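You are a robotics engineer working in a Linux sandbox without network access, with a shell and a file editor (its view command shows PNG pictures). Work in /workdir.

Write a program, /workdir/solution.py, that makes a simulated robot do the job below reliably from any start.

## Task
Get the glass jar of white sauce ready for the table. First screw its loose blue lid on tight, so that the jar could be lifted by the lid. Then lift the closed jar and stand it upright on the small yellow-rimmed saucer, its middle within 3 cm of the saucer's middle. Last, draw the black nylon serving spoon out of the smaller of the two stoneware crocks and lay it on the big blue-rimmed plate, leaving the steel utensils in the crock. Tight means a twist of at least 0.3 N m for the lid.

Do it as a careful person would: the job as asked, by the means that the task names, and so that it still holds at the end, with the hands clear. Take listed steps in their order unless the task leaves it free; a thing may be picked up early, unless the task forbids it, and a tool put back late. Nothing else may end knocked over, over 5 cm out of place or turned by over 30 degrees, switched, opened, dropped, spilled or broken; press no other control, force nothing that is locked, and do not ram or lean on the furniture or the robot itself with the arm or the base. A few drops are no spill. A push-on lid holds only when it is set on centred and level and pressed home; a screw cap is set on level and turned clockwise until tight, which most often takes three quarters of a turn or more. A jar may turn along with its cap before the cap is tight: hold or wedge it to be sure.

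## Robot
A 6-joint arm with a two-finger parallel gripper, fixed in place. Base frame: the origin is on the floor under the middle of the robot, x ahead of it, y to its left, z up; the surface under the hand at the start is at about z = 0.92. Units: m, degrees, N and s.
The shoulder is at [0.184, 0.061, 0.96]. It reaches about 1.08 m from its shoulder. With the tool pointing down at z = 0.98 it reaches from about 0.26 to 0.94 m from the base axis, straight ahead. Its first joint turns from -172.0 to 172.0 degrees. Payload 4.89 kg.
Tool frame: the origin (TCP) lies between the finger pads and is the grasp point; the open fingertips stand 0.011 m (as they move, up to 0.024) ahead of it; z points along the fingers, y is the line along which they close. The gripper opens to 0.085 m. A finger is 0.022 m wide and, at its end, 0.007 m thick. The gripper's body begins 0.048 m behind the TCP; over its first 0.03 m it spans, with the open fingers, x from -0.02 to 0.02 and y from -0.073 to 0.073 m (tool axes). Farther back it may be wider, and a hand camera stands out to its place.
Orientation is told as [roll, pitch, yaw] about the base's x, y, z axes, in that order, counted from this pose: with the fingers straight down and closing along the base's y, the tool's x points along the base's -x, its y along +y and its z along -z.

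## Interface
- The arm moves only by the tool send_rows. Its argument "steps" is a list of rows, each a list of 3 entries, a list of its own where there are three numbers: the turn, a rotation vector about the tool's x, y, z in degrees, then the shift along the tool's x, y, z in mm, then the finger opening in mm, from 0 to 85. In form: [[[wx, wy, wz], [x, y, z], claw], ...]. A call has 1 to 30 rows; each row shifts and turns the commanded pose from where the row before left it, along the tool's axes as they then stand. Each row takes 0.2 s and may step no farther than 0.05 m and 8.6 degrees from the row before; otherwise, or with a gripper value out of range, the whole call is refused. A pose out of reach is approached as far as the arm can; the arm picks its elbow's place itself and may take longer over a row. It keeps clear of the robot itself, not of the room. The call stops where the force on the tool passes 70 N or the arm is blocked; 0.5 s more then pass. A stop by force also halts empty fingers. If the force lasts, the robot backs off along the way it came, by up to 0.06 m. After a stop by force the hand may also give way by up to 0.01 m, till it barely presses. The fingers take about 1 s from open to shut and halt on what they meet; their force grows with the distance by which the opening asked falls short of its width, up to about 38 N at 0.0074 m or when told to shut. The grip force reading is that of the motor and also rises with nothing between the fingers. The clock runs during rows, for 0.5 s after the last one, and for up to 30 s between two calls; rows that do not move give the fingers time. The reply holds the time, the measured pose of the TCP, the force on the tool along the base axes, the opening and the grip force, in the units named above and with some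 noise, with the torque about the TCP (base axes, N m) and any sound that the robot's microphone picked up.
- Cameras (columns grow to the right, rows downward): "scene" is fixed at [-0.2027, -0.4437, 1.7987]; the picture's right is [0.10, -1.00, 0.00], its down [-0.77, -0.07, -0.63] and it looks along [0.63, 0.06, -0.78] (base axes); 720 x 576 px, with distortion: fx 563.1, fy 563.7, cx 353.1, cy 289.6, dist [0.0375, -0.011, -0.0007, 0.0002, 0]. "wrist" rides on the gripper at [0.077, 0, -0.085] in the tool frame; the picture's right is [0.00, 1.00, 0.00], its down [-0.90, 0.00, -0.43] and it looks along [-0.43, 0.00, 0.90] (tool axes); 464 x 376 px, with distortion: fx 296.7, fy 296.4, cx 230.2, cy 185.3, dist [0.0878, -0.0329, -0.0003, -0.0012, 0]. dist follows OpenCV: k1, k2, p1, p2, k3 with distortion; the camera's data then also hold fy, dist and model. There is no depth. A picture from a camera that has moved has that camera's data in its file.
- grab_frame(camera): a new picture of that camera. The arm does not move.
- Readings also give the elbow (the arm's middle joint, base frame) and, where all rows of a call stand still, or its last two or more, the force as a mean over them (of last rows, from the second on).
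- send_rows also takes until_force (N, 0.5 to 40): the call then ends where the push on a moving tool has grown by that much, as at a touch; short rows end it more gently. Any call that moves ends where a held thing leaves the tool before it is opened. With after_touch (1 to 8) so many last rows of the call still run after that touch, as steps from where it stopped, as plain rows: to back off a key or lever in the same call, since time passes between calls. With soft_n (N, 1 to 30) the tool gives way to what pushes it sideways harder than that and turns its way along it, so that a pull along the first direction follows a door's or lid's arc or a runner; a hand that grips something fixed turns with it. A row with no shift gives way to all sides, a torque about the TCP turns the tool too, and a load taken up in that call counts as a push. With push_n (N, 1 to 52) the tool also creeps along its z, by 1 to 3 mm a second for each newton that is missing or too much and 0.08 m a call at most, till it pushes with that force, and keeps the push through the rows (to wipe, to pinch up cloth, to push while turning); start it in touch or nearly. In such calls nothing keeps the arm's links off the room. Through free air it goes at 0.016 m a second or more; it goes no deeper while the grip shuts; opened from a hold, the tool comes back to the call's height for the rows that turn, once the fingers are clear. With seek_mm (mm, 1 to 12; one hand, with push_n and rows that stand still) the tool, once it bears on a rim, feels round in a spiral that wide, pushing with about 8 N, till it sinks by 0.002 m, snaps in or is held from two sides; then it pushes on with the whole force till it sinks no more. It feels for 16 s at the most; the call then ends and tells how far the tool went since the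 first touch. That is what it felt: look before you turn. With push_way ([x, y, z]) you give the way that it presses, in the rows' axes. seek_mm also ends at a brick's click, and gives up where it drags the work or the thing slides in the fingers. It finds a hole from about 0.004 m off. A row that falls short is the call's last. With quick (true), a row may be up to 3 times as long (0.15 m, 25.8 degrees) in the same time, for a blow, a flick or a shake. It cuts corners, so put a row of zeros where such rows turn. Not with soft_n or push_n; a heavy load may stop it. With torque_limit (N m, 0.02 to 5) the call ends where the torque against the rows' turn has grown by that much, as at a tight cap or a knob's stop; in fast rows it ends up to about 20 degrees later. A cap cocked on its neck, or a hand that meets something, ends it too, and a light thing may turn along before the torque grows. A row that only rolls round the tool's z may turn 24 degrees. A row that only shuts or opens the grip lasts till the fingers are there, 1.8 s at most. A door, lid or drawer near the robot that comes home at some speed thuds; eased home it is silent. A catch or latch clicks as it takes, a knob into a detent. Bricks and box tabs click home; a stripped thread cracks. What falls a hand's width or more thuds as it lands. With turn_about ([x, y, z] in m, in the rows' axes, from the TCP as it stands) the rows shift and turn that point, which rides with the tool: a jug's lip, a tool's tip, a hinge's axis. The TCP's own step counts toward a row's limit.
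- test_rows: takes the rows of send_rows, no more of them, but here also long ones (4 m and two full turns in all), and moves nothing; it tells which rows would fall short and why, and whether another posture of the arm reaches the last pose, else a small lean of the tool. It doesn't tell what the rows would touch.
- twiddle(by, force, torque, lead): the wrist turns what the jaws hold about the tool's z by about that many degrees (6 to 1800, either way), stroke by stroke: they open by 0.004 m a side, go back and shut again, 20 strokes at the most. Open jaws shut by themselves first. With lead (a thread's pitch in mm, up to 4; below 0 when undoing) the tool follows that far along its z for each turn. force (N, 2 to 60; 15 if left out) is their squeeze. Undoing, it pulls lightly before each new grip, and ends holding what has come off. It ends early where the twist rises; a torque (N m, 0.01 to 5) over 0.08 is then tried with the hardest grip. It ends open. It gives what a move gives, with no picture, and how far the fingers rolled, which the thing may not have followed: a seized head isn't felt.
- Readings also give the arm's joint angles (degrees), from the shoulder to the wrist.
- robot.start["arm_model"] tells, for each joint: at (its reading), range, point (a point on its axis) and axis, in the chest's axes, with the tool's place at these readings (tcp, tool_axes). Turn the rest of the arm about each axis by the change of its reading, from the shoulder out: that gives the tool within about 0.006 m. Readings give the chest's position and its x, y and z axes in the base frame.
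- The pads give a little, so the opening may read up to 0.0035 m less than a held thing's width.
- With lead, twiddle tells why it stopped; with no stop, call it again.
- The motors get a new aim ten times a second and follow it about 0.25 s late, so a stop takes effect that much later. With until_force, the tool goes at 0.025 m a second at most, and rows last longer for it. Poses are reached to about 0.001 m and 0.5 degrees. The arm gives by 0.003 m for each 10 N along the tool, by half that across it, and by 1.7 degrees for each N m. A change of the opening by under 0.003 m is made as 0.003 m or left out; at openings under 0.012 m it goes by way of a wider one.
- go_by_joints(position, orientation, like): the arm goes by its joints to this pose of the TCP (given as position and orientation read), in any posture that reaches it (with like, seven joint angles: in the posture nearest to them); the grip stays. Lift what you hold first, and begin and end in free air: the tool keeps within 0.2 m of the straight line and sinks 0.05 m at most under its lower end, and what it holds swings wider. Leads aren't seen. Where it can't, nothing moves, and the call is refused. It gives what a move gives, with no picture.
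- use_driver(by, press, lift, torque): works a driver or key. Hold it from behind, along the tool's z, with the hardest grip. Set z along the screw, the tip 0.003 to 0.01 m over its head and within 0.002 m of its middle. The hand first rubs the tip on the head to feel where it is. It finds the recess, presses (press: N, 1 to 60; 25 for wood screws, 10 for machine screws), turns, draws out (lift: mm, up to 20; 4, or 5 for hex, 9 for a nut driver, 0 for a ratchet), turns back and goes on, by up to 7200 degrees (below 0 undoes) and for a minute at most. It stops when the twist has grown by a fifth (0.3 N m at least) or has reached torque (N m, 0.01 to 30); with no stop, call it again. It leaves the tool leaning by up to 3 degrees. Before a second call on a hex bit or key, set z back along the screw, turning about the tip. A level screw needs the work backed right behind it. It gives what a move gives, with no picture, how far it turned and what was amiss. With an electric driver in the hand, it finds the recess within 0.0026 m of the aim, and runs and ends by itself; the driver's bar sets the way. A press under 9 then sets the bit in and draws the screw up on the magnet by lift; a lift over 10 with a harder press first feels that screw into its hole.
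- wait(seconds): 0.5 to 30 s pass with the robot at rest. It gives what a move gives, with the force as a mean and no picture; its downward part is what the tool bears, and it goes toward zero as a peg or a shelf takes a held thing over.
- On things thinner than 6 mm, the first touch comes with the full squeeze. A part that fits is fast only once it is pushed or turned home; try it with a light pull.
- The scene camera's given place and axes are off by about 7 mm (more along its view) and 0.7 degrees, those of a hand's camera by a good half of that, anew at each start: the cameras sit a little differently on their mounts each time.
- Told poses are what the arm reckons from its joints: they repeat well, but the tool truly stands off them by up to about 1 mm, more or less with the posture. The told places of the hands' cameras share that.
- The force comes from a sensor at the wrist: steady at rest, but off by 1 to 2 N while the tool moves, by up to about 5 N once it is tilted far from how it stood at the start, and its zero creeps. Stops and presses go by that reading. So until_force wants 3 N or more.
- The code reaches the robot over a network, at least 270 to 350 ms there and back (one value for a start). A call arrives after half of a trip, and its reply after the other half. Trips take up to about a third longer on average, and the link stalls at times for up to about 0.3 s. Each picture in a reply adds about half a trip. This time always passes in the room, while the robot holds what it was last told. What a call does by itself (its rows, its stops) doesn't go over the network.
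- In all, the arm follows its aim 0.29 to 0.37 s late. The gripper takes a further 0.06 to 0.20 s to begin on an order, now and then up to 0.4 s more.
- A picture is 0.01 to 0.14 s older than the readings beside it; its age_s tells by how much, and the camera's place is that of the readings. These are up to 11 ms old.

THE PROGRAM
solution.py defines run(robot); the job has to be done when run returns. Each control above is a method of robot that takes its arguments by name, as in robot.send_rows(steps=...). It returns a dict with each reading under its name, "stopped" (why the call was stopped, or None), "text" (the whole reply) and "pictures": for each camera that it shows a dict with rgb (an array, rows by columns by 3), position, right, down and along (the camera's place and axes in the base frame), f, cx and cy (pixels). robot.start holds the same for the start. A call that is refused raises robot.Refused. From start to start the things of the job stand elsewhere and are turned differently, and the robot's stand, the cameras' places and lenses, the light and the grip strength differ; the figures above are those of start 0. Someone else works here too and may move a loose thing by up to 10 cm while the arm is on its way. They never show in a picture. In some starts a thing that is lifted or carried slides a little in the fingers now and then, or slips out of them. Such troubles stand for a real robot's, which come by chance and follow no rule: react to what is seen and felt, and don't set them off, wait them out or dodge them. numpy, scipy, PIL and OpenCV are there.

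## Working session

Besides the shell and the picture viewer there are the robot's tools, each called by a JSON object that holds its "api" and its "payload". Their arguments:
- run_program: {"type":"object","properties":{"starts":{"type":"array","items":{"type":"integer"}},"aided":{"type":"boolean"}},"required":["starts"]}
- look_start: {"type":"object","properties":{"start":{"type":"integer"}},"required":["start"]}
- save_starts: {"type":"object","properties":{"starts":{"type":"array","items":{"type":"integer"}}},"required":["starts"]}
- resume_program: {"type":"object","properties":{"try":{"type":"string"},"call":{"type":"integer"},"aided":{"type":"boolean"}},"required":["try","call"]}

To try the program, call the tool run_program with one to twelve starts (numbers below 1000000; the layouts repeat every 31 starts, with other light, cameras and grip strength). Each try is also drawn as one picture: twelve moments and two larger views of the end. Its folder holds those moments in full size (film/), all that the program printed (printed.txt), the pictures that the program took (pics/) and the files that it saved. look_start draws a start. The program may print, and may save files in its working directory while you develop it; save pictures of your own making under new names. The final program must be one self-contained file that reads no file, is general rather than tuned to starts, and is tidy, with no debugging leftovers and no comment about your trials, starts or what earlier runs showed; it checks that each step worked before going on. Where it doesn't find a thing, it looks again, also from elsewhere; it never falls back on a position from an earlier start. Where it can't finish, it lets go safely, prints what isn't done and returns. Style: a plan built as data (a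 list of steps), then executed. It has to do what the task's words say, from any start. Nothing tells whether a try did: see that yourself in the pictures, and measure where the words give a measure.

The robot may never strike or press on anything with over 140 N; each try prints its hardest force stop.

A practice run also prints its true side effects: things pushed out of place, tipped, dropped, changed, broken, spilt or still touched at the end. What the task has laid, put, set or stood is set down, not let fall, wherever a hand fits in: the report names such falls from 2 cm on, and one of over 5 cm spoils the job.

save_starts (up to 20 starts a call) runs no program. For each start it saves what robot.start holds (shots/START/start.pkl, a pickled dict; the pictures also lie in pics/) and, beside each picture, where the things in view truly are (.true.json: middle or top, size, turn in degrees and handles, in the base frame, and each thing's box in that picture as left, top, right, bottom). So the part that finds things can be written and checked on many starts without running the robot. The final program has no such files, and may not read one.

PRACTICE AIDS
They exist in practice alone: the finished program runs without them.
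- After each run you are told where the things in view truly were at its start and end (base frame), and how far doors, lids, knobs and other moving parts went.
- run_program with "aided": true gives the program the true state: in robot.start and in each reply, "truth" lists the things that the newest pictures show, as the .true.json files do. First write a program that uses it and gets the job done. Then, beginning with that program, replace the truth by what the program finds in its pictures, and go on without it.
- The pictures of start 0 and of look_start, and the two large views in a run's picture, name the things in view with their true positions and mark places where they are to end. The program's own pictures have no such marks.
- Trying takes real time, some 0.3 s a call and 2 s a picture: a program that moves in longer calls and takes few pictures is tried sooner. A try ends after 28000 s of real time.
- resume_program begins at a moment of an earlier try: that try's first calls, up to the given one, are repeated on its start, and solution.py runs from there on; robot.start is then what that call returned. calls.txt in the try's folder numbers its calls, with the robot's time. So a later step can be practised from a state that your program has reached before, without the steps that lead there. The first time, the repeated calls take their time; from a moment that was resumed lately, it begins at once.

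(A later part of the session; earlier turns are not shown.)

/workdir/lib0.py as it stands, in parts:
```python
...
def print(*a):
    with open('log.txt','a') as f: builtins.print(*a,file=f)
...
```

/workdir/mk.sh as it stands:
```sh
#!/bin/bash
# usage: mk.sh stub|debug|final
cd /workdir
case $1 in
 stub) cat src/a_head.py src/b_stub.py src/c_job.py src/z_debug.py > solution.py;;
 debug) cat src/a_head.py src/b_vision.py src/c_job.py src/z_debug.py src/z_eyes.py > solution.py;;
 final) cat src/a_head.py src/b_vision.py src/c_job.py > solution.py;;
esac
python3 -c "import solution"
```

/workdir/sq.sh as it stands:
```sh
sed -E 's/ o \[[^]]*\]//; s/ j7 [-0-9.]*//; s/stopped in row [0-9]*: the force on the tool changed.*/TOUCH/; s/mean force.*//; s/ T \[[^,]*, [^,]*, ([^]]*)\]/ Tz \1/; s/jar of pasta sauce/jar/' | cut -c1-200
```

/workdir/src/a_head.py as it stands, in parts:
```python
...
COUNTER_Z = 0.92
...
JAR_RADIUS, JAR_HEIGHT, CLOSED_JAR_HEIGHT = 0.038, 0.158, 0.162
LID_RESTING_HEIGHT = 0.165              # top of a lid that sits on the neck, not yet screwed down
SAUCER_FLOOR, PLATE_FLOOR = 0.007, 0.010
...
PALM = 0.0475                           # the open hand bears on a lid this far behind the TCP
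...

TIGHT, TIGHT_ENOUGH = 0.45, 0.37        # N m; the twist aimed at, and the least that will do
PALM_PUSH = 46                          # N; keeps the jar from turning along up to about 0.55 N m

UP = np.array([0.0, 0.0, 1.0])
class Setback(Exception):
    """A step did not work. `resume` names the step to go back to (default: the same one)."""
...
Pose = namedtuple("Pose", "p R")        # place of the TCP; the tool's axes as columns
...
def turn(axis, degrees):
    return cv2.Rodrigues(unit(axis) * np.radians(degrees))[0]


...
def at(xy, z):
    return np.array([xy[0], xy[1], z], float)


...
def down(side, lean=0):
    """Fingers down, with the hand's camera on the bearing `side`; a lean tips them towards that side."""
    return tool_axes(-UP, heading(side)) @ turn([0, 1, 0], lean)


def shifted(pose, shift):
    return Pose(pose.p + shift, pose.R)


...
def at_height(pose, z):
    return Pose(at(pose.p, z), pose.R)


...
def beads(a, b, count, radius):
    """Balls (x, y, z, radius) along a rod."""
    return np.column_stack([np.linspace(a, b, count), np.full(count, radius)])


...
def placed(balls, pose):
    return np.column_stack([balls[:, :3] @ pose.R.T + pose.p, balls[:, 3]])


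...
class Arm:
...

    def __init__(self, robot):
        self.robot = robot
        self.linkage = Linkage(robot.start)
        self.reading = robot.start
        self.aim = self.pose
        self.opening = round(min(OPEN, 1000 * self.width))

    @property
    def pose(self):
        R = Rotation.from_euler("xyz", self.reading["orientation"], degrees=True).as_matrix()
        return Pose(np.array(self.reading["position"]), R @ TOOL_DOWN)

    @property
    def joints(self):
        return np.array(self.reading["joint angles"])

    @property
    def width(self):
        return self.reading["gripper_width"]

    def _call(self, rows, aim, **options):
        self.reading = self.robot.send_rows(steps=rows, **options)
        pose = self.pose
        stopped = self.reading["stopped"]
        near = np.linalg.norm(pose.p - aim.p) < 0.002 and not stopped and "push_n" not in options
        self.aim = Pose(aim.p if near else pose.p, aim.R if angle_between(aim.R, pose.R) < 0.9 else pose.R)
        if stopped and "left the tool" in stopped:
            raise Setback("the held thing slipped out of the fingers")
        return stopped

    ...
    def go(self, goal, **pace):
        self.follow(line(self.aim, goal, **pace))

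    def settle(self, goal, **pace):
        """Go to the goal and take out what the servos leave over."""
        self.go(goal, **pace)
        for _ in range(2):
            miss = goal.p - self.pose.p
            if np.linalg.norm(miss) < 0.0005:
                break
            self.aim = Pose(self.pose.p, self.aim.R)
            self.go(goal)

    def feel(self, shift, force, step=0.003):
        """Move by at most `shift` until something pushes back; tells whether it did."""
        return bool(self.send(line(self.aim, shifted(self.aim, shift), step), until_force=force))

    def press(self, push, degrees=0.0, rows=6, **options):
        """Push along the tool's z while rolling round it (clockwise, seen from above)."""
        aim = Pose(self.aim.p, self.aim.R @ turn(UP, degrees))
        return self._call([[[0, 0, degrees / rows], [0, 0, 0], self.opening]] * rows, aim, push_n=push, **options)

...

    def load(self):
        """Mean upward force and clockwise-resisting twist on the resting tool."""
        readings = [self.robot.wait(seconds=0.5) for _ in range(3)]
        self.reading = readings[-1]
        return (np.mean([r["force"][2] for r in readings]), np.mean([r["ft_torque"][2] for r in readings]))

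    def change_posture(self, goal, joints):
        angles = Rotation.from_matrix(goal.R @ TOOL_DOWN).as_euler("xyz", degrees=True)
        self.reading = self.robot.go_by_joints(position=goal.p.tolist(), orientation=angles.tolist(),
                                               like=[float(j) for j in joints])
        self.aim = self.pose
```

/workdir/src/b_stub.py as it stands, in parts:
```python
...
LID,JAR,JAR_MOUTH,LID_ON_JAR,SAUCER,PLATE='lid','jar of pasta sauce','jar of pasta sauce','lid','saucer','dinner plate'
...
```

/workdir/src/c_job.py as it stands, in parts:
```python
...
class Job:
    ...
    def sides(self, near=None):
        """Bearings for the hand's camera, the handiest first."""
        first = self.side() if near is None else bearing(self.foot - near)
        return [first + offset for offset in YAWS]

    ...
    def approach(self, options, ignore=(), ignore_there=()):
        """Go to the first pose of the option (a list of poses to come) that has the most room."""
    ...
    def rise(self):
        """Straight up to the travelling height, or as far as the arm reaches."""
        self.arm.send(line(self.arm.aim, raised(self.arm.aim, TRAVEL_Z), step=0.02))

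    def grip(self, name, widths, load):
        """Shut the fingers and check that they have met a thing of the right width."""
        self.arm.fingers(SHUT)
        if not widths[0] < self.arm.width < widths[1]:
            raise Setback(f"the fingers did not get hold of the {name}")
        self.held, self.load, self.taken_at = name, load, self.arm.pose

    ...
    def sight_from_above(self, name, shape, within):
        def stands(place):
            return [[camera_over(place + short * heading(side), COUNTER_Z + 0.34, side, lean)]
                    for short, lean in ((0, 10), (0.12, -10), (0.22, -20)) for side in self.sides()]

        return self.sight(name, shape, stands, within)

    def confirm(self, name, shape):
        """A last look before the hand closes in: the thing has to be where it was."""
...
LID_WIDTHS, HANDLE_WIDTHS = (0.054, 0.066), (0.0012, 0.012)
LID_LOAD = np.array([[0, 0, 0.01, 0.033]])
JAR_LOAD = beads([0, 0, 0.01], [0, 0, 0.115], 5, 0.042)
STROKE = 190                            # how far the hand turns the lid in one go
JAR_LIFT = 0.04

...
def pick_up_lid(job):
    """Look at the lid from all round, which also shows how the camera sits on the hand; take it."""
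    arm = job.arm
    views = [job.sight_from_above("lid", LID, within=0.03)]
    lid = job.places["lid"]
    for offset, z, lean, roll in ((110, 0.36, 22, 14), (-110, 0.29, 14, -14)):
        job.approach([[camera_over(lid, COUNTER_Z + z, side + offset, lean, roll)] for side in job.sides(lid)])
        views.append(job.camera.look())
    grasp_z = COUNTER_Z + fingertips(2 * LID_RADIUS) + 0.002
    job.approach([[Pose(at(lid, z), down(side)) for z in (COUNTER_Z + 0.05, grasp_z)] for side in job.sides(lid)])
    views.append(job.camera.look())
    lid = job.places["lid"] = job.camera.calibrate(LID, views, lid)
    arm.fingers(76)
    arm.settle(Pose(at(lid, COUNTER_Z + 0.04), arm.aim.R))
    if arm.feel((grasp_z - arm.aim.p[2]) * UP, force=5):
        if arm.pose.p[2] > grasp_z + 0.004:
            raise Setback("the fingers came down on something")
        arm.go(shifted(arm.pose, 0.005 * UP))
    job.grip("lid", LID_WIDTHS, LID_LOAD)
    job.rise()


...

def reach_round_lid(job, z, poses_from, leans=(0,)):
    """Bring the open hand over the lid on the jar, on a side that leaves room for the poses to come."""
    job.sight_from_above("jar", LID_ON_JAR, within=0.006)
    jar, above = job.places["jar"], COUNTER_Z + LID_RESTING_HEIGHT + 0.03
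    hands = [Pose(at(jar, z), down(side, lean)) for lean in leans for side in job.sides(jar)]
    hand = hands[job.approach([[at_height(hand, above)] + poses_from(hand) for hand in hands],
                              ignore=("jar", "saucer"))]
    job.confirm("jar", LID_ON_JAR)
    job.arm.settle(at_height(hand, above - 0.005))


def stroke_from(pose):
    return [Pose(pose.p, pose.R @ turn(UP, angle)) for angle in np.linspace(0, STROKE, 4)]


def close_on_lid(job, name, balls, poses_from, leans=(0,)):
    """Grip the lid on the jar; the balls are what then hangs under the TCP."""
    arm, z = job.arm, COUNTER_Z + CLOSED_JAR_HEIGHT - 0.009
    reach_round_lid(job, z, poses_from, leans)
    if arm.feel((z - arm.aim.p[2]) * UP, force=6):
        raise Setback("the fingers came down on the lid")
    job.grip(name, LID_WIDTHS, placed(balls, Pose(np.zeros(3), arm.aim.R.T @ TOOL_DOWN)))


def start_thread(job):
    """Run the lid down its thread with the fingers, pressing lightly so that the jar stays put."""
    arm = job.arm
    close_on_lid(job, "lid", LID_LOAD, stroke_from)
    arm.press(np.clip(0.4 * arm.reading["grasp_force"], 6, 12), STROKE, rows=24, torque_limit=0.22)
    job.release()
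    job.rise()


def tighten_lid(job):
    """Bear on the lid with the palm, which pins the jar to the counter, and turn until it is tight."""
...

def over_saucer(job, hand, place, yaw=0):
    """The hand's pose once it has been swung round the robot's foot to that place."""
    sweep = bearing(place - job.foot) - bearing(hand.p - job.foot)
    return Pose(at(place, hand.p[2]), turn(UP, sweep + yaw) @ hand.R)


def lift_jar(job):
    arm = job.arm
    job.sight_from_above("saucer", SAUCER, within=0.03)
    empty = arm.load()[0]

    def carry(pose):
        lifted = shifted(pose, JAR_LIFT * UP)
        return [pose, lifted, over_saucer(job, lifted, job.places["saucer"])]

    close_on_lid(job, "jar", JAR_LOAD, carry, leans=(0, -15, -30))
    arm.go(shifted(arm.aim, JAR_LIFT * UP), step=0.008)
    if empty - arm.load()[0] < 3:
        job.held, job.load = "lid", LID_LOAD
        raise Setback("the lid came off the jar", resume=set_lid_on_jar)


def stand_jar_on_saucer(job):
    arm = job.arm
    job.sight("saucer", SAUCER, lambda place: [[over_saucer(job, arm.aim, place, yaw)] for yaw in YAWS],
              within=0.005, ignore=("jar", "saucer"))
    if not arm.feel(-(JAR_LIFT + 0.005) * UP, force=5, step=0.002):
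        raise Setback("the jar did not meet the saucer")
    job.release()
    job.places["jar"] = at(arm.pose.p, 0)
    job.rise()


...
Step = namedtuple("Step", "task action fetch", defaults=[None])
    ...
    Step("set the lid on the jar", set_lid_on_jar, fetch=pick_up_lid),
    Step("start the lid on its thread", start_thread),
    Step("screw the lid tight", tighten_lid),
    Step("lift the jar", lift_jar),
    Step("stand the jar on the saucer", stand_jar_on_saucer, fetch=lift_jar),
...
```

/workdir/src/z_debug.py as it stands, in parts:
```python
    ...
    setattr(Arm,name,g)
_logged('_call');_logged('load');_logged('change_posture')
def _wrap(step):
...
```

```bash
cd /workdir; sed -n '/STEP set the lid/,$p' runs/013_start3/log.txt | sed -E "s/stopped in row [0-9]*: the force on the tool changed.*/TOUCH/; s/\[.(sight|look|<lambda>|pick|confirm|survey).*//" | cut -c1-170 | head -130
```

```text
STEP set the lid on the jar
    _call {} 14 t 54.6 p [0.3597, -0.5204, 1.1515] F [-0.2, 0.3, -0.5] Tz 0.01 w 0.0605 23.4 j7 -8.2
    approach option 0 of 18 cpu 0.0
     moved lid [0.225, -0.341, 0.927] [0.359, -0.519, 1.138] 136.0 10
  look 
    _call {} 3 t 57.0 p [0.3596, -0.5204, 1.1516] F [-0.4, 0.4, -0.6] Tz 0.0 w 0.0605 23.6 j7 -8.2
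    approach option 0 of 18 cpu 0.0
  look 
     hold [-0.0008 -0.      0.0067]
    _call {} 4 t 59.3 p [0.333, -0.4652, 1.1254] F [0.1, 0.3, -0.1] Tz 0.02 w 0.0605 23.7 j7 -9.8
     moved lid [0.359, -0.519, 1.138] [0.333, -0.465, 1.112] 135.0 0
  look 
     hold [0.0002 0.0001 0.0064]
    _call {} 3 t 61.4 p [0.3336, -0.4659, 1.1046] F [0.8, 0.6, 0.3] Tz 0.01 w 0.0605 23.6 j7 -9.7
    _call {} 1 t 62.6 p [0.3326, -0.4663, 1.1048] F [-0.1, 0.1, 0.6] Tz 0.02 w 0.0605 24.0 j7 -9.8
    _call {} 1 t 63.8 p [0.3334, -0.4659, 1.1058] F [0.8, -0.3, 0.7] Tz 0.01 w 0.0605 23.7 j7 -9.7
    _call {'until_force': 4} 12 t 66.7 p [0.333, -0.4658, 1.0906] F [-0.8, 0.3, 0.2] Tz 0.01 w 0.0605 23.9 j7 -9.8 TOUCH
    _call {} 1 t 68.5 p [0.333, -0.4658, 1.0906] F [0.0, -0.2, 0.2] Tz 0.01 w 0.0853 0.1 j7 -9.8
    _call {} 2 t 69.9 p [0.3329, -0.4655, 1.1299] F [-0.8, -0.2, -0.5] Tz 0.0 w 0.0853 0.1 j7 -9.8
  cpu 0.1
STEP start the lid on its thread
    _call {} 11 t 73.8 p [0.3591, -0.5217, 1.164] F [0.2, 0.0, 1.0] Tz 0.02 w 0.0853 0.0 j7 -8.2
    approach option 0 of 54 cpu 0.0
     moved lid [0.333, -0.465, 1.112] [0.333, -0.466, 1.077] 135.0 0
  look 
    _call {} 6 t 76.9 p [0.3332, -0.4665, 1.1152] F [0.6, 0.2, 0.3] Tz 0.0 w 0.0853 0.1 j7 -34.3
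    approach option 2 of 18 cpu 0.1
  look 
    _call {} 1 t 78.6 p [0.3335, -0.4667, 1.11] F [0.2, 0.6, 1.1] Tz 0.01 w 0.0853 0.0 j7 -34.2
    _call {} 1 t 79.8 p [0.3331, -0.4656, 1.1098] F [-0.8, 0.4, 0.6] Tz 0.0 w 0.0853 0.1 j7 -34.2
    _call {'until_force': 6} 13 t 83.4 p [0.3325, -0.4657, 1.0741] F [0.1, 0.5, 0.2] Tz 0.01 w 0.0853 0.0 j7 -34.3
    _call {} 1 t 85.9 p [0.3325, -0.4656, 1.0743] F [0.4, -0.3, 0.5] Tz 0.01 w 0.06 23.4 j7 -34.2
    _call {'push_n': np.float64(9.36), 'torque_limit': 0.22} 24 t 93.7 p [0.3328, -0.4661, 1.0739] F [-0.1, 1.7, 12.5] Tz 0.1 w 0.0595 21.6 j7 155.3
    _call {} 1 t 95.9 p [0.3328, -0.4661, 1.0739] F [-1.0, 0.4, -0.4] Tz 0.01 w 0.0848 0.0 j7 155.5
    _call {} 3 t 97.5 p [0.3328, -0.4657, 1.1254] F [0.4, 0.0, 0.0] Tz 0.0 w 0.0848 0.1 j7 155.5
  cpu 0.2
STEP screw the lid tight
    _call {} 11 t 101.4 p [0.2938, -0.4192, 1.1627] F [0.2, 0.6, 0.7] Tz 0.0 w 0.0848 0.1 j7 150.1
    approach option 0 of 54 cpu 0.0
  look 
    _call {} 26 t 108.5 p [0.3326, -0.4661, 1.1144] F [-0.5, 0.3, 1.4] Tz 0.0 w 0.0848 0.0 j7 -34.6
    approach option 2 of 18 cpu 0.1
  look 
    _call {} 1 t 110.2 p [0.3327, -0.4663, 1.1097] F [-0.4, 0.5, 0.7] Tz 0.0 w 0.0848 0.2 j7 -34.5
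    _call {} 1 t 111.4 p [0.3326, -0.4661, 1.1097] F [-0.1, 0.2, 0.6] Tz 0.0 w 0.0848 0.1 j7 -34.5
    _call {} 1 t 112.6 p [0.3334, -0.4657, 1.1105] F [-0.7, 0.4, 0.4] Tz 0.01 w 0.0848 0.1 j7 -34.4
    load   t 116.6 p [0.3332, -0.4658, 1.1105] F [-0.5, 0.2, 0.4] Tz 0.01 w 0.0848 0.0 j7 -34.4
    _call {'until_force': 5} 28 t 123.2 p [0.3331, -0.4663, 1.0365] F [-0.6, 1.2, 1.3] Tz 0.0 w 0.0853 0.8 j7 -34.4 TOUCH
    _call {'push_n': 46} 6 t 125.3 p [0.3333, -0.467, 1.0359] F [-0.4, 2.9, 44.7] Tz 0.01 w 0.086 1.2 j7 -34.4
    _call {'push_n': 46} 3 t 127.0 p [0.3331, -0.4671, 1.0357] F [1.5, 0.6, 44.3] Tz 0.08 w 0.0865 1.3 j7 -24.6
    load   t 130.9 p [0.3331, -0.4671, 1.0357] F [1.5, 0.9, 44.6] Tz 0.06 w 0.0865 0.8 j7 -24.5
    _call {'push_n': 46} 3 t 132.5 p [0.333, -0.4672, 1.0356] F [-1.9, 1.0, 46.6] Tz 0.07 w 0.0865 1.6 j7 -14.7
    load   t 136.5 p [0.3331, -0.4672, 1.0356] F [-1.6, 0.8, 46.6] Tz 0.05 w 0.0865 1.3 j7 -14.6
    _call {'push_n': 46} 3 t 138.1 p [0.333, -0.4673, 1.0355] F [-1.8, 0.9, 46.4] Tz 0.07 w 0.0865 1.7 j7 -4.4
    load   t 142.1 p [0.3331, -0.4673, 1.0354] F [-1.7, 0.8, 46.3] Tz 0.05 w 0.0865 2.0 j7 -4.4
    _call {'push_n': 46} 3 t 143.8 p [0.3331, -0.4673, 1.035] F [-2.2, 0.4, 44.2] Tz 0.08 w 0.0865 1.5 j7 5.6
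    load   t 147.8 p [0.3332, -0.4673, 1.035] F [-1.8, -0.1, 44.4] Tz 0.07 w 0.0865 1.2 j7 5.7
    _call {'push_n': 46} 3 t 149.4 p [0.333, -0.4673, 1.0349] F [-2.1, -0.2, 43.7] Tz 0.07 w 0.0865 1.1 j7 15.3
    load   t 153.4 p [0.3331, -0.4673, 1.0349] F [-2.1, -0.4, 43.9] Tz 0.07 w 0.0865 1.6 j7 15.3
    _call {'push_n': 46} 3 t 155.0 p [0.3329, -0.4674, 1.0348] F [-1.5, -1.3, 44.4] Tz 0.08 w 0.0865 1.3 j7 25.7
    load   t 159.0 p [0.3329, -0.4674, 1.0348] F [-1.6, -1.4, 44.2] Tz 0.07 w 0.0865 1.3 j7 25.7
    _call {'push_n': 46} 3 t 160.6 p [0.3328, -0.4673, 1.0347] F [-3.1, 2.1, 45.0] Tz 0.08 w 0.0865 1.6 j7 35.5
    load   t 164.6 p [0.3328, -0.4674, 1.0347] F [-3.1, 2.1, 44.4] Tz 0.05 w 0.0865 1.4 j7 35.6
    _call {'push_n': 46} 3 t 166.2 p [0.3326, -0.4674, 1.0346] F [-3.6, 2.5, 46.7] Tz 0.08 w 0.0865 2.0 j7 45.6
    load   t 170.2 p [0.3326, -0.4675, 1.0346] F [-3.7, 2.2, 46.5] Tz 0.05 w 0.0865 1.6 j7 45.7
    _call {'push_n': 46} 3 t 171.8 p [0.3324, -0.4673, 1.0348] F [-3.2, 3.2, 47.0] Tz 0.07 w 0.0865 1.3 j7 55.5
    load   t 175.7 p [0.3325, -0.4673, 1.0348] F [-3.4, 3.4, 47.4] Tz 0.06 w 0.0865 1.9 j7 55.5
    _call {'push_n': 46} 3 t 177.4 p [0.3325, -0.4673, 1.0347] F [-3.0, 2.5, 44.0] Tz 0.08 w 0.0865 1.7 j7 65.6
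    load   t 181.4 p [0.3325, -0.4672, 1.0347] F [-3.0, 2.3, 44.4] Tz 0.06 w 0.0865 0.8 j7 65.7
    _call {'push_n': 46} 3 t 183.0 p [0.3323, -0.4672, 1.0346] F [-2.3, 2.8, 45.1] Tz 0.07 w 0.0865 1.6 j7 75.2
    load   t 187.0 p [0.3323, -0.4672, 1.0346] F [-2.2, 3.1, 45.1] Tz 0.06 w 0.0865 1.8 j7 75.2
    _call {'push_n': 46} 3 t 188.6 p [0.3323, -0.4671, 1.0345] F [-2.3, 2.4, 44.2] Tz 0.08 w 0.0865 1.4 j7 85.3
    load   t 192.6 p [0.3323, -0.4671, 1.0345] F [-2.4, 2.5, 44.3] Tz 0.06 w 0.0865 1.6 j7 85.3
    _call {'push_n': 46} 3 t 194.2 p [0.3324, -0.467, 1.0344] F [-2.5, 1.6, 46.7] Tz 0.07 w 0.0865 1.6 j7 95.3
    load   t 198.2 p [0.3324, -0.467, 1.0343] F [-2.4, 2.1, 46.5] Tz 0.05 w 0.0865 1.1 j7 95.4
    _call {'push_n': 46} 3 t 199.8 p [0.3326, -0.4666, 1.034] F [-2.3, 1.8, 47.4] Tz 0.08 w 0.0865 1.0 j7 105.2
    load   t 203.8 p [0.3326, -0.4666, 1.034] F [-1.9, 1.5, 47.4] Tz 0.01 w 0.0865 1.5 j7 105.4
    _call {'push_n': 46} 3 t 205.4 p [0.3326, -0.4665, 1.0339] F [-3.8, 3.3, 46.8] Tz 0.08 w 0.0865 1.7 j7 115.4
    load   t 209.4 p [0.3327, -0.4665, 1.0339] F [-3.7, 2.9, 46.9] Tz 0.02 w 0.0865 1.3 j7 115.5
    _call {'push_n': 46} 3 t 211.0 p [0.3327, -0.4665, 1.0338] F [-2.7, 3.4, 45.1] Tz 0.08 w 0.0865 1.5 j7 125.3
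    load   t 215.0 p [0.3327, -0.4665, 1.0338] F [-2.7, 3.2, 45.2] Tz 0.03 w 0.0865 1.5 j7 125.4
    _call {'push_n': 46} 3 t 216.6 p [0.3327, -0.4665, 1.0337] F [-3.0, 3.6, 47.5] Tz 0.07 w 0.0865 1.8 j7 135.3
    load   t 220.6 p [0.3327, -0.4665, 1.0337] F [-2.8, 3.2, 46.6] Tz 0.02 w 0.0865 2.0 j7 135.4
    _call {'push_n': 46} 3 t 222.2 p [0.3328, -0.4665, 1.0336] F [-3.1, 3.0, 44.9] Tz 0.08 w 0.0865 1.6 j7 145.4
    load   t 226.2 p [0.3328, -0.4665, 1.0336] F [-3.2, 2.9, 45.2] Tz 0.04 w 0.0865 1.9 j7 145.5
    _call {'push_n': 46} 3 t 227.8 p [0.3329, -0.4665, 1.0335] F [-3.6, 3.6, 47.5] Tz 0.08 w 0.0865 1.5 j7 155.3
    load   t 231.8 p [0.333, -0.4665, 1.0335] F [-3.5, 3.2, 47.2] Tz 0.03 w 0.0865 1.6 j7 155.4
    _call {'push_n': 2} 6 t 234.0 p [0.3329, -0.466, 1.0343] F [-1.5, -0.3, 2.5] Tz 0.0 w 0.0853 0.4 j7 155.4
    _call {} 5 t 236.0 p [0.333, -0.4652, 1.1284] F [-0.8, -0.2, -0.4] Tz 0.0 w 0.0848 0.0 j7 155.4
SETBACK Setback('the lid takes only 0.04 N m so far')
  cpu 0.4
    _call {} 1 t 237.2 p [0.333, -0.4654, 1.1284] F [-0.9, -0.2, -0.4] Tz 0.0 w 0.0848 0.0 j7 155.4
    _call {} 1 t 238.4 p [0.333, -0.4654, 1.1284] F [-0.7, -0.2, -0.3] Tz 0.0 w 0.0848 0.0 j7 155.4
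STEP screw the lid tight
    _call {} 11 t 242.3 p [0.2935, -0.4186, 1.1616] F [0.0, 0.3, 0.6] Tz 0.0 w 0.0848 0.0 j7 150.0
    approach option 0 of 54 cpu 0.0
  look 
    _call {} 26 t 249.4 p [0.3332, -0.466, 1.1135] F [-0.7, -0.1, 0.4] Tz 0.01 w 0.0848 0.0 j7 -34.2
    approach option 2 of 18 cpu 0.1
  look 
    _call {} 1 t 251.1 p [0.3332, -0.4656, 1.1086] F [-0.2, -0.4, 0.0] Tz 0.02 w 0.0848 0.1 j7 -34.1
    _call {} 1 t 252.3 p [0.3333, -0.4656, 1.1097] F [0.2, -0.2, 0.1] Tz 0.02 w 0.0848 0.1 j7 -34.1
    _call {} 1 t 253.5 p [0.3328, -0.4667, 1.1096] F [-0.3, 0.1, -0.6] Tz 0.01 w 0.0848 0.1 j7 -34.2
    load   t 257.5 p [0.3329, -0.4664, 1.1096] F [0.1, 0.4, -0.5] Tz 0.02 w 0.0848 0.0 j7 -34.2
    _call {'until_force': 5} 28 t 264.1 p [0.3332, -0.4665, 1.0346] F [0.6, -0.3, 1.4] Tz 0.02 w 0.0855 1.2 j7 -34.1 TOUCH
    _call {'push_n': 46} 6 t 266.3 p [0.333, -0.4674, 1.0338] F [2.1, 4.1, 45.0] Tz 0.0 w 0.0867 1.6 j7 -34.2
    _call {'push_n': 46} 3 t 267.9 p [0.3329, -0.4674, 1.0337] F [-0.8, 4.0, 44.3] Tz 0.09 w 0.0867 2.1 j7 -24.6
    load   t 271.9 p [0.3329, -0.4675, 1.0337] F [-0.6, 3.8, 44.3] Tz 0.06 w 0.0867 1.8 j7 -24.6
    _call {'push_n': 46} 3 t 273.5 p [0.3328, -0.4675, 1.0335] F [-0.7, 4.5, 46.6] Tz 0.1 w 0.0867 1.9 j7 -14.6
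    load   t 277.4 p [0.3328, -0.4676, 1.0335] F [-0.6, 4.3, 46.5] Tz 0.07 w 0.0867 2.6 j7 -14.5
    _call {'push_n': 46} 3 t 279.1 p [0.3327, -0.4676, 1.0334] F [-0.6, 4.9, 46.7] Tz 0.09 w 0.0867 1.7 j7 -4.4
    load   t 283.1 p [0.3327, -0.4677, 1.0334] F [-0.5, 4.4, 46.5] Tz 0.07 w 0.0867 2.5 j7 -4.4
    _call {'push_n': 46} 3 t 284.6 p [0.3325, -0.4677, 1.0333] F [-0.8, 4.8, 46.8] Tz 0.1 w 0.0867 2.6 j7 5.6
    load   t 288.6 p [0.3326, -0.4678, 1.0333] F [-0.7, 4.3, 46.5] Tz 0.07 w 0.0867 1.8 j7 5.7
    _call {'push_n': 46} 3 t 290.2 p [0.3326, -0.4677, 1.0334] F [-1.9, 3.6, 44.8] Tz 0.09 w 0.0867 2.4 j7 15.5
    load   t 294.2 p [0.3326, -0.4678, 1.0334] F [-1.8, 3.5, 44.6] Tz 0.07 w 0.0867 1.9 j7 15.6
    _call {'push_n': 46} 3 t 295.9 p [0.3325, -0.4677, 1.0333] F [-0.7, 3.7, 46.3] Tz 0.21 w 0.0867 2.1 j7 25.0
    load   t 299.9 p [0.3325, -0.4678, 1.0333] F [-0.3, 3.8, 46.4] Tz 0.17 w 0.0867 2.4 j7 25.3
    _call {'push_n': 46} 3 t 301.5 p [0.3324, -0.4677, 1.0332] F [-0.3, 4.8, 44.5] Tz 0.42 w 0.0867 2.3 j7 34.7
    load   t 305.4 p [0.3324, -0.4678, 1.0332] F [0.2, 4.6, 44.7] Tz 0.19 w 0.0867 2.3 j7 35.0
    _call {'push_n': 46} 3 t 307.1 p [0.3326, -0.4679, 1.0331] F [0.1, 2.6, 46.5] Tz 0.52 w 0.0867 2.1 j7 44.7
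    load   t 311.0 p [0.3326, -0.4679, 1.0331] F [-0.1, 2.9, 46.2] Tz 0.27 w 0.0867 1.8 j7 45.2
    _call {'push_n': 46} 3 t 312.6 p [0.3327, -0.4685, 1.0328] F [1.5, -1.7, 45.6] Tz 0.46 w 0.0867 2.5 j7 54.8
    load   t 316.6 p [0.3327, -0.4685, 1.0328] F [1.3, -1.4, 45.8] Tz 0.23 w 0.0867 2.1 j7 55.2
    _call {'push_n': 46} 3 t 318.2 p [0.3324, -0.4685, 1.0327] F [-1.1, -0.5, 45.2] Tz 0.45 w 0.0867 2.3 j7 64.6
    load   t 322.2 p [0.3325, -0.4685, 1.0327] F [-1.7, -0.8, 44.9] Tz 0.26 w 0.0867 2.1 j7 65.0
    _call {'push_n': 46} 3 t 323.8 p [0.3324, -0.4684, 1.0327] F [-2.6, 0.0, 45.7] Tz 0.48 w 0.0867 1.6 j7 74.3
    load   t 327.8 p [0.3325, -0.4683, 1.0327] F [-2.5, 0.2, 45.4] Tz 0.34 w 0.0867 1.7 j7 74.8
    _call {'push_n': 46} 3 t 329.4 p [0.3323, -0.468, 1.0327] F [-1.7, 1.6, 46.0] Tz 0.49 w 0.0867 2.0 j7 84.3
    load   t 333.3 p [0.3323, -0.468, 1.0327] F [-2.0, 1.8, 46.3] Tz 0.26 w 0.0867 1.8 j7 84.8
```

```bash
cd /workdir; python3 - <<'E'
import json
for l in open('runs/013_start3/looks.jsonl'):
    d=json.loads(l);t=d['truth']
    print(d['stack'][:3],[ (t[n]['centre'],t[n]['yaw'],t[n]['tilt']) for n in ('lid','jar of pasta sauce')],(t['lid']['yaw']-t['jar of pasta sauce']['yaw'])%360)
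E
cat runs/013_start3/printed.txt | tail -5; grep -n "Tz\| T \[" runs/007_start3/printed.txt | head -0; sed -n 1,200p runs/007_start3/printed.txt | bash sq.sh | grep -n "roll\|jar " | head -20
```

```text
['survey', 'look_around', 'g'] [([0.225, -0.341, 0.927], 135.0, 0), ([0.333, -0.466, 0.999], -122.0, 0)] 257.0
['survey', 'look_around', 'g'] [([0.225, -0.341, 0.927], 135.0, 0), ([0.333, -0.466, 0.999], -122.0, 0)] 257.0
['survey', 'look_around', 'g'] [([0.225, -0.341, 0.927], 135.0, 0), ([0.333, -0.466, 0.999], -122.0, 0)] 257.0
['sight', 'sight_from_above', 'pick_up_lid'] [([0.225, -0.341, 0.927], 135.0, 0), ([0.333, -0.466, 0.999], -122.0, 0)] 257.0
['pick_up_lid', 'g', 'run'] [([0.225, -0.341, 0.927], 135.0, 0), ([0.333, -0.466, 0.999], -122.0, 0)] 257.0
['pick_up_lid', 'g', 'run'] [([0.225, -0.341, 0.927], 135.0, 0), ([0.333, -0.466, 0.999], -122.0, 0)] 257.0
['pick_up_lid', 'g', 'run'] [([0.225, -0.341, 0.927], 135.0, 0), ([0.333, -0.466, 0.999], -122.0, 0)] 257.0
['sight', 'set_lid_on_jar', 'g'] [([0.359, -0.519, 1.138], 136.0, 10), ([0.333, -0.466, 0.999], -122.0, 0)] 258.0
['sight', 'set_lid_on_jar', 'g'] [([0.359, -0.519, 1.138], 136.0, 10), ([0.333, -0.466, 0.999], -122.0, 0)] 258.0
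['confirm', 'set_lid_on_jar', 'g'] [([0.333, -0.465, 1.112], 135.0, 0), ([0.333, -0.466, 0.999], -122.0, 0)] 257.0
['sight', 'sight_from_above', 'reach_round_lid'] [([0.333, -0.466, 1.077], 135.0, 0), ([0.333, -0.466, 0.999], -122.0, 0)] 257.0
['confirm', 'reach_round_lid', 'close_on_lid'] [([0.333, -0.466, 1.077], 135.0, 0), ([0.333, -0.466, 0.999], -122.0, 0)] 257.0
['sight', 'sight_from_above', 'reach_round_lid'] [([0.333, -0.466, 1.077], -50.0, 0), ([0.333, -0.466, 0.999], 55.0, 0)] 255.0
['confirm', 'reach_round_lid', 'tighten_lid'] [([0.333, -0.466, 1.077], -50.0, 0), ([0.333, -0.466, 0.999], 55.0, 0)] 255.0
['sight', 'sight_from_above', 'reach_round_lid'] [([0.333, -0.466, 1.075], 122.0, 0), ([0.333, -0.466, 0.999], 54.0, 0)] 68.0
['confirm', 'reach_round_lid', 'tighten_lid'] [([0.333, -0.466, 1.075], 122.0, 0), ([0.333, -0.466, 0.999], 54.0, 0)] 68.0
['sight', 'sight_from_above', 'reach_round_lid'] [([0.333, -0.468, 1.074], -60.0, 0), ([0.333, -0.468, 0.999], -47.0, 0)] 347.0
['confirm', 'reach_round_lid', 'tighten_lid'] [([0.333, -0.468, 1.074], -60.0, 0), ([0.333, -0.468, 0.999], -47.0, 0)] 347.0
['sight', 'sight_from_above', 'reach_round_lid'] [([0.333, -0.469, 1.074], 120.0, 0), ([0.333, -0.469, 0.999], 133.0, 0)] 347.0
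['confirm', 'reach_round_lid', 'tighten_lid'] [([0.333, -0.469, 1.074], 120.0, 0), ([0.333, -0.469, 0.999], 133.0, 0)] 347.0
screw the lid tight: the lid takes only 0.04 N m so far
screw the lid tight: the lid takes only 0.30 N m so far
screw the lid tight: the lid takes only 0.34 N m so far
screw the lid tight: the lid takes only 0.21 N m so far
Not done: screw the lid tight; lift the jar; stand the jar on the saucer; check the jar on the saucer; take hold of the black spoon; draw the spoon out of the crock; lay the spoon on the plate; check the spoon on the plate.
17:roll t 39.0 p [0.3327, -0.4662, 1.0887] F [-1.3, 2.5, 7.1] Tz 0.06 w 0.0607 23.9
18:roll t 41.2 p [0.3324, -0.4666, 1.0742] F [-1.9, -1.4, 14.0] Tz 0.09 w 0.0605 23.5 
19:roll t 43.2 p [0.3336, -0.4666, 1.0706] F [0.6, -0.6, 26.5] Tz 0.32 w 0.0607 23.0
20:roll t 45.2 p [0.3329, -0.4672, 1.0671] F [0.0, 1.7, 26.8] Tz 0.34 w 0.0633 24.0
21:roll t 47.2 p [0.333, -0.4669, 1.0635] F [-0.7, 0.4, 26.3] Tz 0.38 w 0.0655 24.1
22:roll t 49.3 p [0.3332, -0.4673, 1.0598] F [-0.6, 1.6, 26.8] Tz 0.43 w 0.0675 24.1
23:roll t 51.3 p [0.3331, -0.4676, 1.0561] F [-0.5, 0.2, 26.3] Tz 0.41 w 0.07 24.0
24:roll t 53.3 p [0.3326, -0.4674, 1.0517] F [0.0, -0.8, 25.2] Tz 0.37 w 0.0727 23.8
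25:    jar [0.334, -0.468, 0.999] 135.0 0 lid [0.334, -0.468, 1.075] 0 rel 238.0
26:roll t 56.4 p [0.3324, -0.4671, 1.0519] F [0.2, -2.3, 1.3] Tz 0.03 w 0.0727 23.0 
34:roll t 72.2 p [0.3339, -0.468, 1.1244] F [0.4, 0.5, -7.5] Tz -0.01 w 0.0605 23.8 
35:   moved jar [0.334, -0.468, 0.999] [0.334, -0.468, 1.039] 134.0 0
38:   moved jar [0.334, -0.468, 1.039] [0.131, -0.674, 1.04] 133.0 0
44:   moved jar [0.132, -0.674, 1.038] [0.132, -0.673, 1.006] 134.0 0
```

```bash
cd /workdir; python3 - <<'E'
s=open('src/a_head.py').read()
old=s[s.index("    def settle(self"):s.index("    def feel(")]
s=s.replace(old,"")
old=s[s.index("    def load(self"):s.index("    def change_posture(")]
s=s.replace(old,'''    def burden(self):
        """The weight that the resting tool bears (N)."""
        self.reading = self.robot.wait(seconds=1.0)
        return -self.reading["force"][2]

''')
s=s.replace('''    def _call(self, rows''','''    @property
    def twist(self):
        """The torque against a clockwise turn of the downward tool (N m)."""
        return self.reading["ft_torque"][2]

    def _call(self, rows''')
s=s.replace("TIGHT, TIGHT_ENOUGH = 0.45, 0.37        # N m; the twist aimed at, and the least that will do\n","TIGHT = 0.38                            # N m; the 0.3 that is asked for, with a margin\n")
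s=s.replace("LID_RESTING_HEIGHT = 0.165 ","LID_RESTING_HEIGHT = 0.164 ")
open('src/a_head.py','w').write(s)
s=open('src/c_job.py').read()
s=s.replace("arm.settle(","arm.go(")
old=s[s.index("def reach_round_lid("):s.index("def over_saucer")]
new='''def reach_round_lid(job, z, poses_from, leans=(0,)):
    """Bring the open hand over the lid on the jar, on a side that leaves room for the poses to come."""
    job.sight_from_above("jar", LID_ON_JAR, within=0.006)
    jar, above = job.places["jar"], COUNTER_Z + LID_RESTING_HEIGHT + 0.03
    hands = [Pose(at(jar, z), down(side, lean)) for lean in leans for side in job.sides(jar)]
    job.approach([[at_height(hand, above)] + poses_from(hand) for hand in hands], ignore=("jar", "saucer"))
    job.confirm("jar", LID_ON_JAR)


def screw_lid_tight(job):
    """Bear on the lid with the palm, which pins the jar to the counter, and turn until it is tight."""
    arm = job.arm
    palm_z = COUNTER_Z + CLOSED_JAR_HEIGHT - PALM

    def stroke(hand):
        return [Pose(hand.p, hand.R @ turn(UP, angle)) for angle in np.linspace(0, STROKE, 4)]

    for _ in range(3):
        reach_round_lid(job, palm_z, stroke)
        if not arm.feel((palm_z - 0.008 - arm.aim.p[2]) * UP, force=5) or arm.pose.p[2] > palm_z + 0.006:
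            raise Setback("the palm did not come to lie on the lid")
        rest, twists = arm.twist, [0.0]
        arm.press(PALM_PUSH)
        while len(twists) * NUDGE <= STROKE and min(twists[-2:]) < TIGHT:
            arm.press(PALM_PUSH, NUDGE, rows=3)
            twists.append(arm.twist - rest)
        arm.press(2)
        job.rise()
        if min(twists[-2:]) >= TIGHT:
            return
    raise Setback(f"the lid takes no more than {max(twists):.2f} N m")


'''
s=s.replace(old,new)
s=s.replace("STROKE = 190                            # how far the hand turns the lid in one go","STROKE, NUDGE = 195, 15                 # how far the hand turns the lid in one go, and between readings")
old=s[s.index("def lift_jar("):s.index("def stand_jar_on")]
new='''def lift_jar(job):
    arm, grasp_z = job.arm, COUNTER_Z + CLOSED_JAR_HEIGHT - 0.004

    def carry(hand):
        lifted = shifted(hand, JAR_LIFT * UP)
        return [hand, lifted, over_saucer(job, lifted, job.places["saucer"])]

    job.sight_from_above("saucer", SAUCER, within=0.03)
    reach_round_lid(job, grasp_z, carry, leans=(0, -15, -30))
    empty = arm.burden()
    if arm.feel((grasp_z - arm.aim.p[2]) * UP, force=6):
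        raise Setback("the fingers came down on the lid")
    job.grip("jar", LID_WIDTHS, placed(JAR_LOAD, Pose(np.zeros(3), arm.aim.R.T)))
    arm.go(shifted(arm.aim, JAR_LIFT * UP), step=0.008)
    if arm.burden() - empty < 3:
        job.held, job.load = "lid", LID_LOAD
        raise Setback("the lid came off the jar", resume=set_lid_on_jar)


'''
s=s.replace(old,new)
s=s.replace("JAR_LOAD = beads([0, 0, 0.01], [0, 0, 0.115], 5, 0.042)","JAR_LOAD = beads(-0.01 * UP, -0.115 * UP, 5, 0.042)")
s=s.replace('''    Step("start the lid on its thread", start_thread),
    Step("screw the lid tight", tighten_lid),
''','''    Step("screw the lid tight", screw_lid_tight),
''')
s=s.replace("JAR_LIFT = 0.04","JAR_LIFT = 0.038")
open('src/c_job.py','w').write(s)
E
sed -i "s/_logged('load')/_logged('burden')/" src/z_debug.py; ./mk.sh stub
cat > lg.sh <<'E'
sed -E "s/stopped in row [0-9]*: the force on the tool changed.*/TOUCH/; s/_call //; s/np.float64//; s/\{\} //; s/jar of pasta sauce/jar/g" "$1" | grep -v "^  cpu" | cut -c1-${2:-170}
E
```

```text
(no output)
```

{"api": "run_program", "payload": {"starts": [3,2,4], "aided": true}}

```text
start 3: the program ran to its end; ended at 255 s after 161 calls; force stops 0; side effects: none; picture: runs/014_start3/film.png
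truly, at the start (base frame, m): jar of pasta sauce middle [0.333, -0.466, 0.999], turned -122.0 degrees; saucer middle [0.132, -0.674, 0.929], turned 73.0 degrees; serving spoon middle [0.614, -0.626, 1.077], turned -130.0 degrees; dinner plate middle [0.518, -0.199, 0.932], turned 51.0 degrees; lid middle [0.225, -0.341, 0.927], turned 135.0 degrees
truly, at the end (base frame, m): jar of pasta sauce middle [0.132, -0.674, 1.006], turned -160.0 degrees; saucer middle [0.132, -0.674, 0.929], turned 73.0 degrees; serving spoon middle [0.614, -0.626, 1.077], turned -130.0 degrees; dinner plate middle [0.518, -0.199, 0.932], turned 51.0 degrees; lid middle [0.132, -0.674, 1.082], turned -173.0 degrees; poppy mug middle [0.649, -0.626, 1.473], turned -135.0 degrees; slotted turner middle [0.6, -0.576, 1.073], turned 117.0 degrees; serving spoon middle [0.647, -0.585, 1.064], turned -1.0 degrees; small stoneware crock middle [0.624, -0.595, 1.016], turned 135.0 degrees; poppy mug middle [0.753, -0.52, 1.473], turned -133.0 degrees
truly, parts that move: sink-side top drawer slides from 0 (shut) to 420 (open) mm: 0 at the start, 0 to 0 on the way, 0 at the end
take hold of the black spoon: there is no clear way for the arm
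take hold of the black spoon: there is no clear way for the arm
take hold of the black spoon: there is no clear way for the arm
take hold of the black spoon: there is no clear way for the arm
Not done: take hold of the black spoon; draw the spoon out of the crock; lay the spoon on the plate; check the spoon on the plate.

start 2: the program ran to its end; ended at 275 s after 182 calls; force stops 0; side effects: none; picture: runs/014_start2/film.png
truly, at the start (base frame, m): jar of pasta sauce middle [0.401, -0.542, 0.999], turned -15.0 degrees; saucer middle [0.162, -0.757, 0.93], turned 136.0 degrees; serving spoon middle [0.649, -0.661, 1.077], turned -130.0 degrees; dinner plate middle [0.508, -0.233, 0.932], turned -21.0 degrees; lid middle [0.156, -0.48, 0.927], turned 135.0 degrees
truly, at the end (base frame, m): jar of pasta sauce middle [0.161, -0.758, 1.007], turned -52.0 degrees; saucer middle [0.162, -0.757, 0.93], turned 136.0 degrees; serving spoon middle [0.649, -0.661, 1.077], turned -130.0 degrees; dinner plate middle [0.508, -0.233, 0.932], turned -21.0 degrees; blind cord pull middle [0.509, -0.884, 1.462], turned to 0.0 degrees (shut -1.0, open 40.0); poppy mug middle [0.684, -0.662, 1.473], turned -135.0 degrees; lid middle [0.162, -0.757, 1.082], turned -179.0 degrees; slotted turner middle [0.635, -0.611, 1.073], turned 117.0 degrees; serving spoon middle [0.683, -0.62, 1.064], turned -1.0 degrees; small stoneware crock middle [0.659, -0.631, 1.016], turned 135.0 degrees; poppy mug middle [0.789, -0.556, 1.473], turned -133.0 degrees
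truly, parts that move: blind cord pull turns from -1 (shut) to 40 (open) degrees: 0 at the start, 0 to 0 on the way, 0 at the end; hot tap turns from 0 (shut) to 80 (open) degrees: 0 at the start, 0 to 0 on the way, 0 at the end; tap spout turns from -45 (shut) to 45 (open) degrees: 0 at the start, 0 to 0 on the way, 0 at the end
take hold of the black spoon: there is no clear way for the arm
take hold of the black spoon: there is no clear way for the arm
take hold of the black spoon: there is no clear way for the arm
take hold of the black spoon: there is no clear way for the arm
Not done: take hold of the black spoon; draw the spoon out of the crock; lay the spoon on the plate; check the spoon on the plate.

start 4: the program ran to its end; ended at 334 s after 208 calls; force stops 0; side effects: none; picture: runs/014_start4/film.png
truly, at the start (base frame, m): jar of pasta sauce middle [0.371, -0.627, 0.999], turned -21.0 degrees; saucer middle [0.258, -0.781, 0.929], turned -124.0 degrees; serving spoon middle [0.685, -0.696, 1.077], turned -130.0 degrees; dinner plate middle [0.506, -0.397, 0.932], turned 62.0 degrees
truly, at the end (base frame, m): jar of pasta sauce middle [0.257, -0.781, 1.006], turned -105.0 degrees; saucer middle [0.258, -0.781, 0.929], turned -124.0 degrees; serving spoon middle [0.685, -0.696, 1.077], turned -130.0 degrees; dinner plate middle [0.506, -0.397, 0.932], turned 62.0 degrees; blind cord pull middle [0.544, -0.919, 1.462], turned to 0.0 degrees (shut -1.0, open 40.0); lid middle [0.257, -0.781, 1.082], turned 120.0 degrees; copper hook middle [0.579, -0.834, 1.567], turned 135.0 degrees; poppy mug middle [0.719, -0.697, 1.473], turned -135.0 degrees; copper hook middle [0.622, -0.791, 1.567], turned 135.0 degrees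; slotted turner middle [0.671, -0.647, 1.073], turned 117.0 degrees; copper hook middle [0.671, -0.742, 1.567], turned 135.0 degrees; copper hook middle [0.717, -0.696, 1.567], turned 135.0 degrees; serving spoon middle [0.718, -0.655, 1.064], turned -1.0 degrees; small stoneware crock middle [0.694, -0.666, 1.016], turned 135.0 degrees; poppy mug middle [0.824, -0.591, 1.473], turned -133.0 degrees
truly, parts that move: blind cord pull turns from -1 (shut) to 40 (open) degrees: 0 at the start, 0 to 0 on the way, 0 at the end; hot tap turns from 0 (shut) to 80 (open) degrees: 0 at the start, 0 to 0 on the way, 0 at the end; tap spout turns from -45 (shut) to 45 (open) degrees: 0 at the start, 0 to 0 on the way, 0 at the end
screw the lid tight: the held thing slipped out of the fingers
screw the lid tight: the held thing slipped out of the fingers
take hold of the black spoon: there is no clear way for the arm
take hold of the black spoon: there is no clear way for the arm
take hold of the black spoon: there is no clear way for the arm
take hold of the black spoon: there is no clear way for the arm
Not done: take hold of the black spoon; draw the spoon out of the crock; lay the spoon on the plate; check the spoon on the plate.
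```

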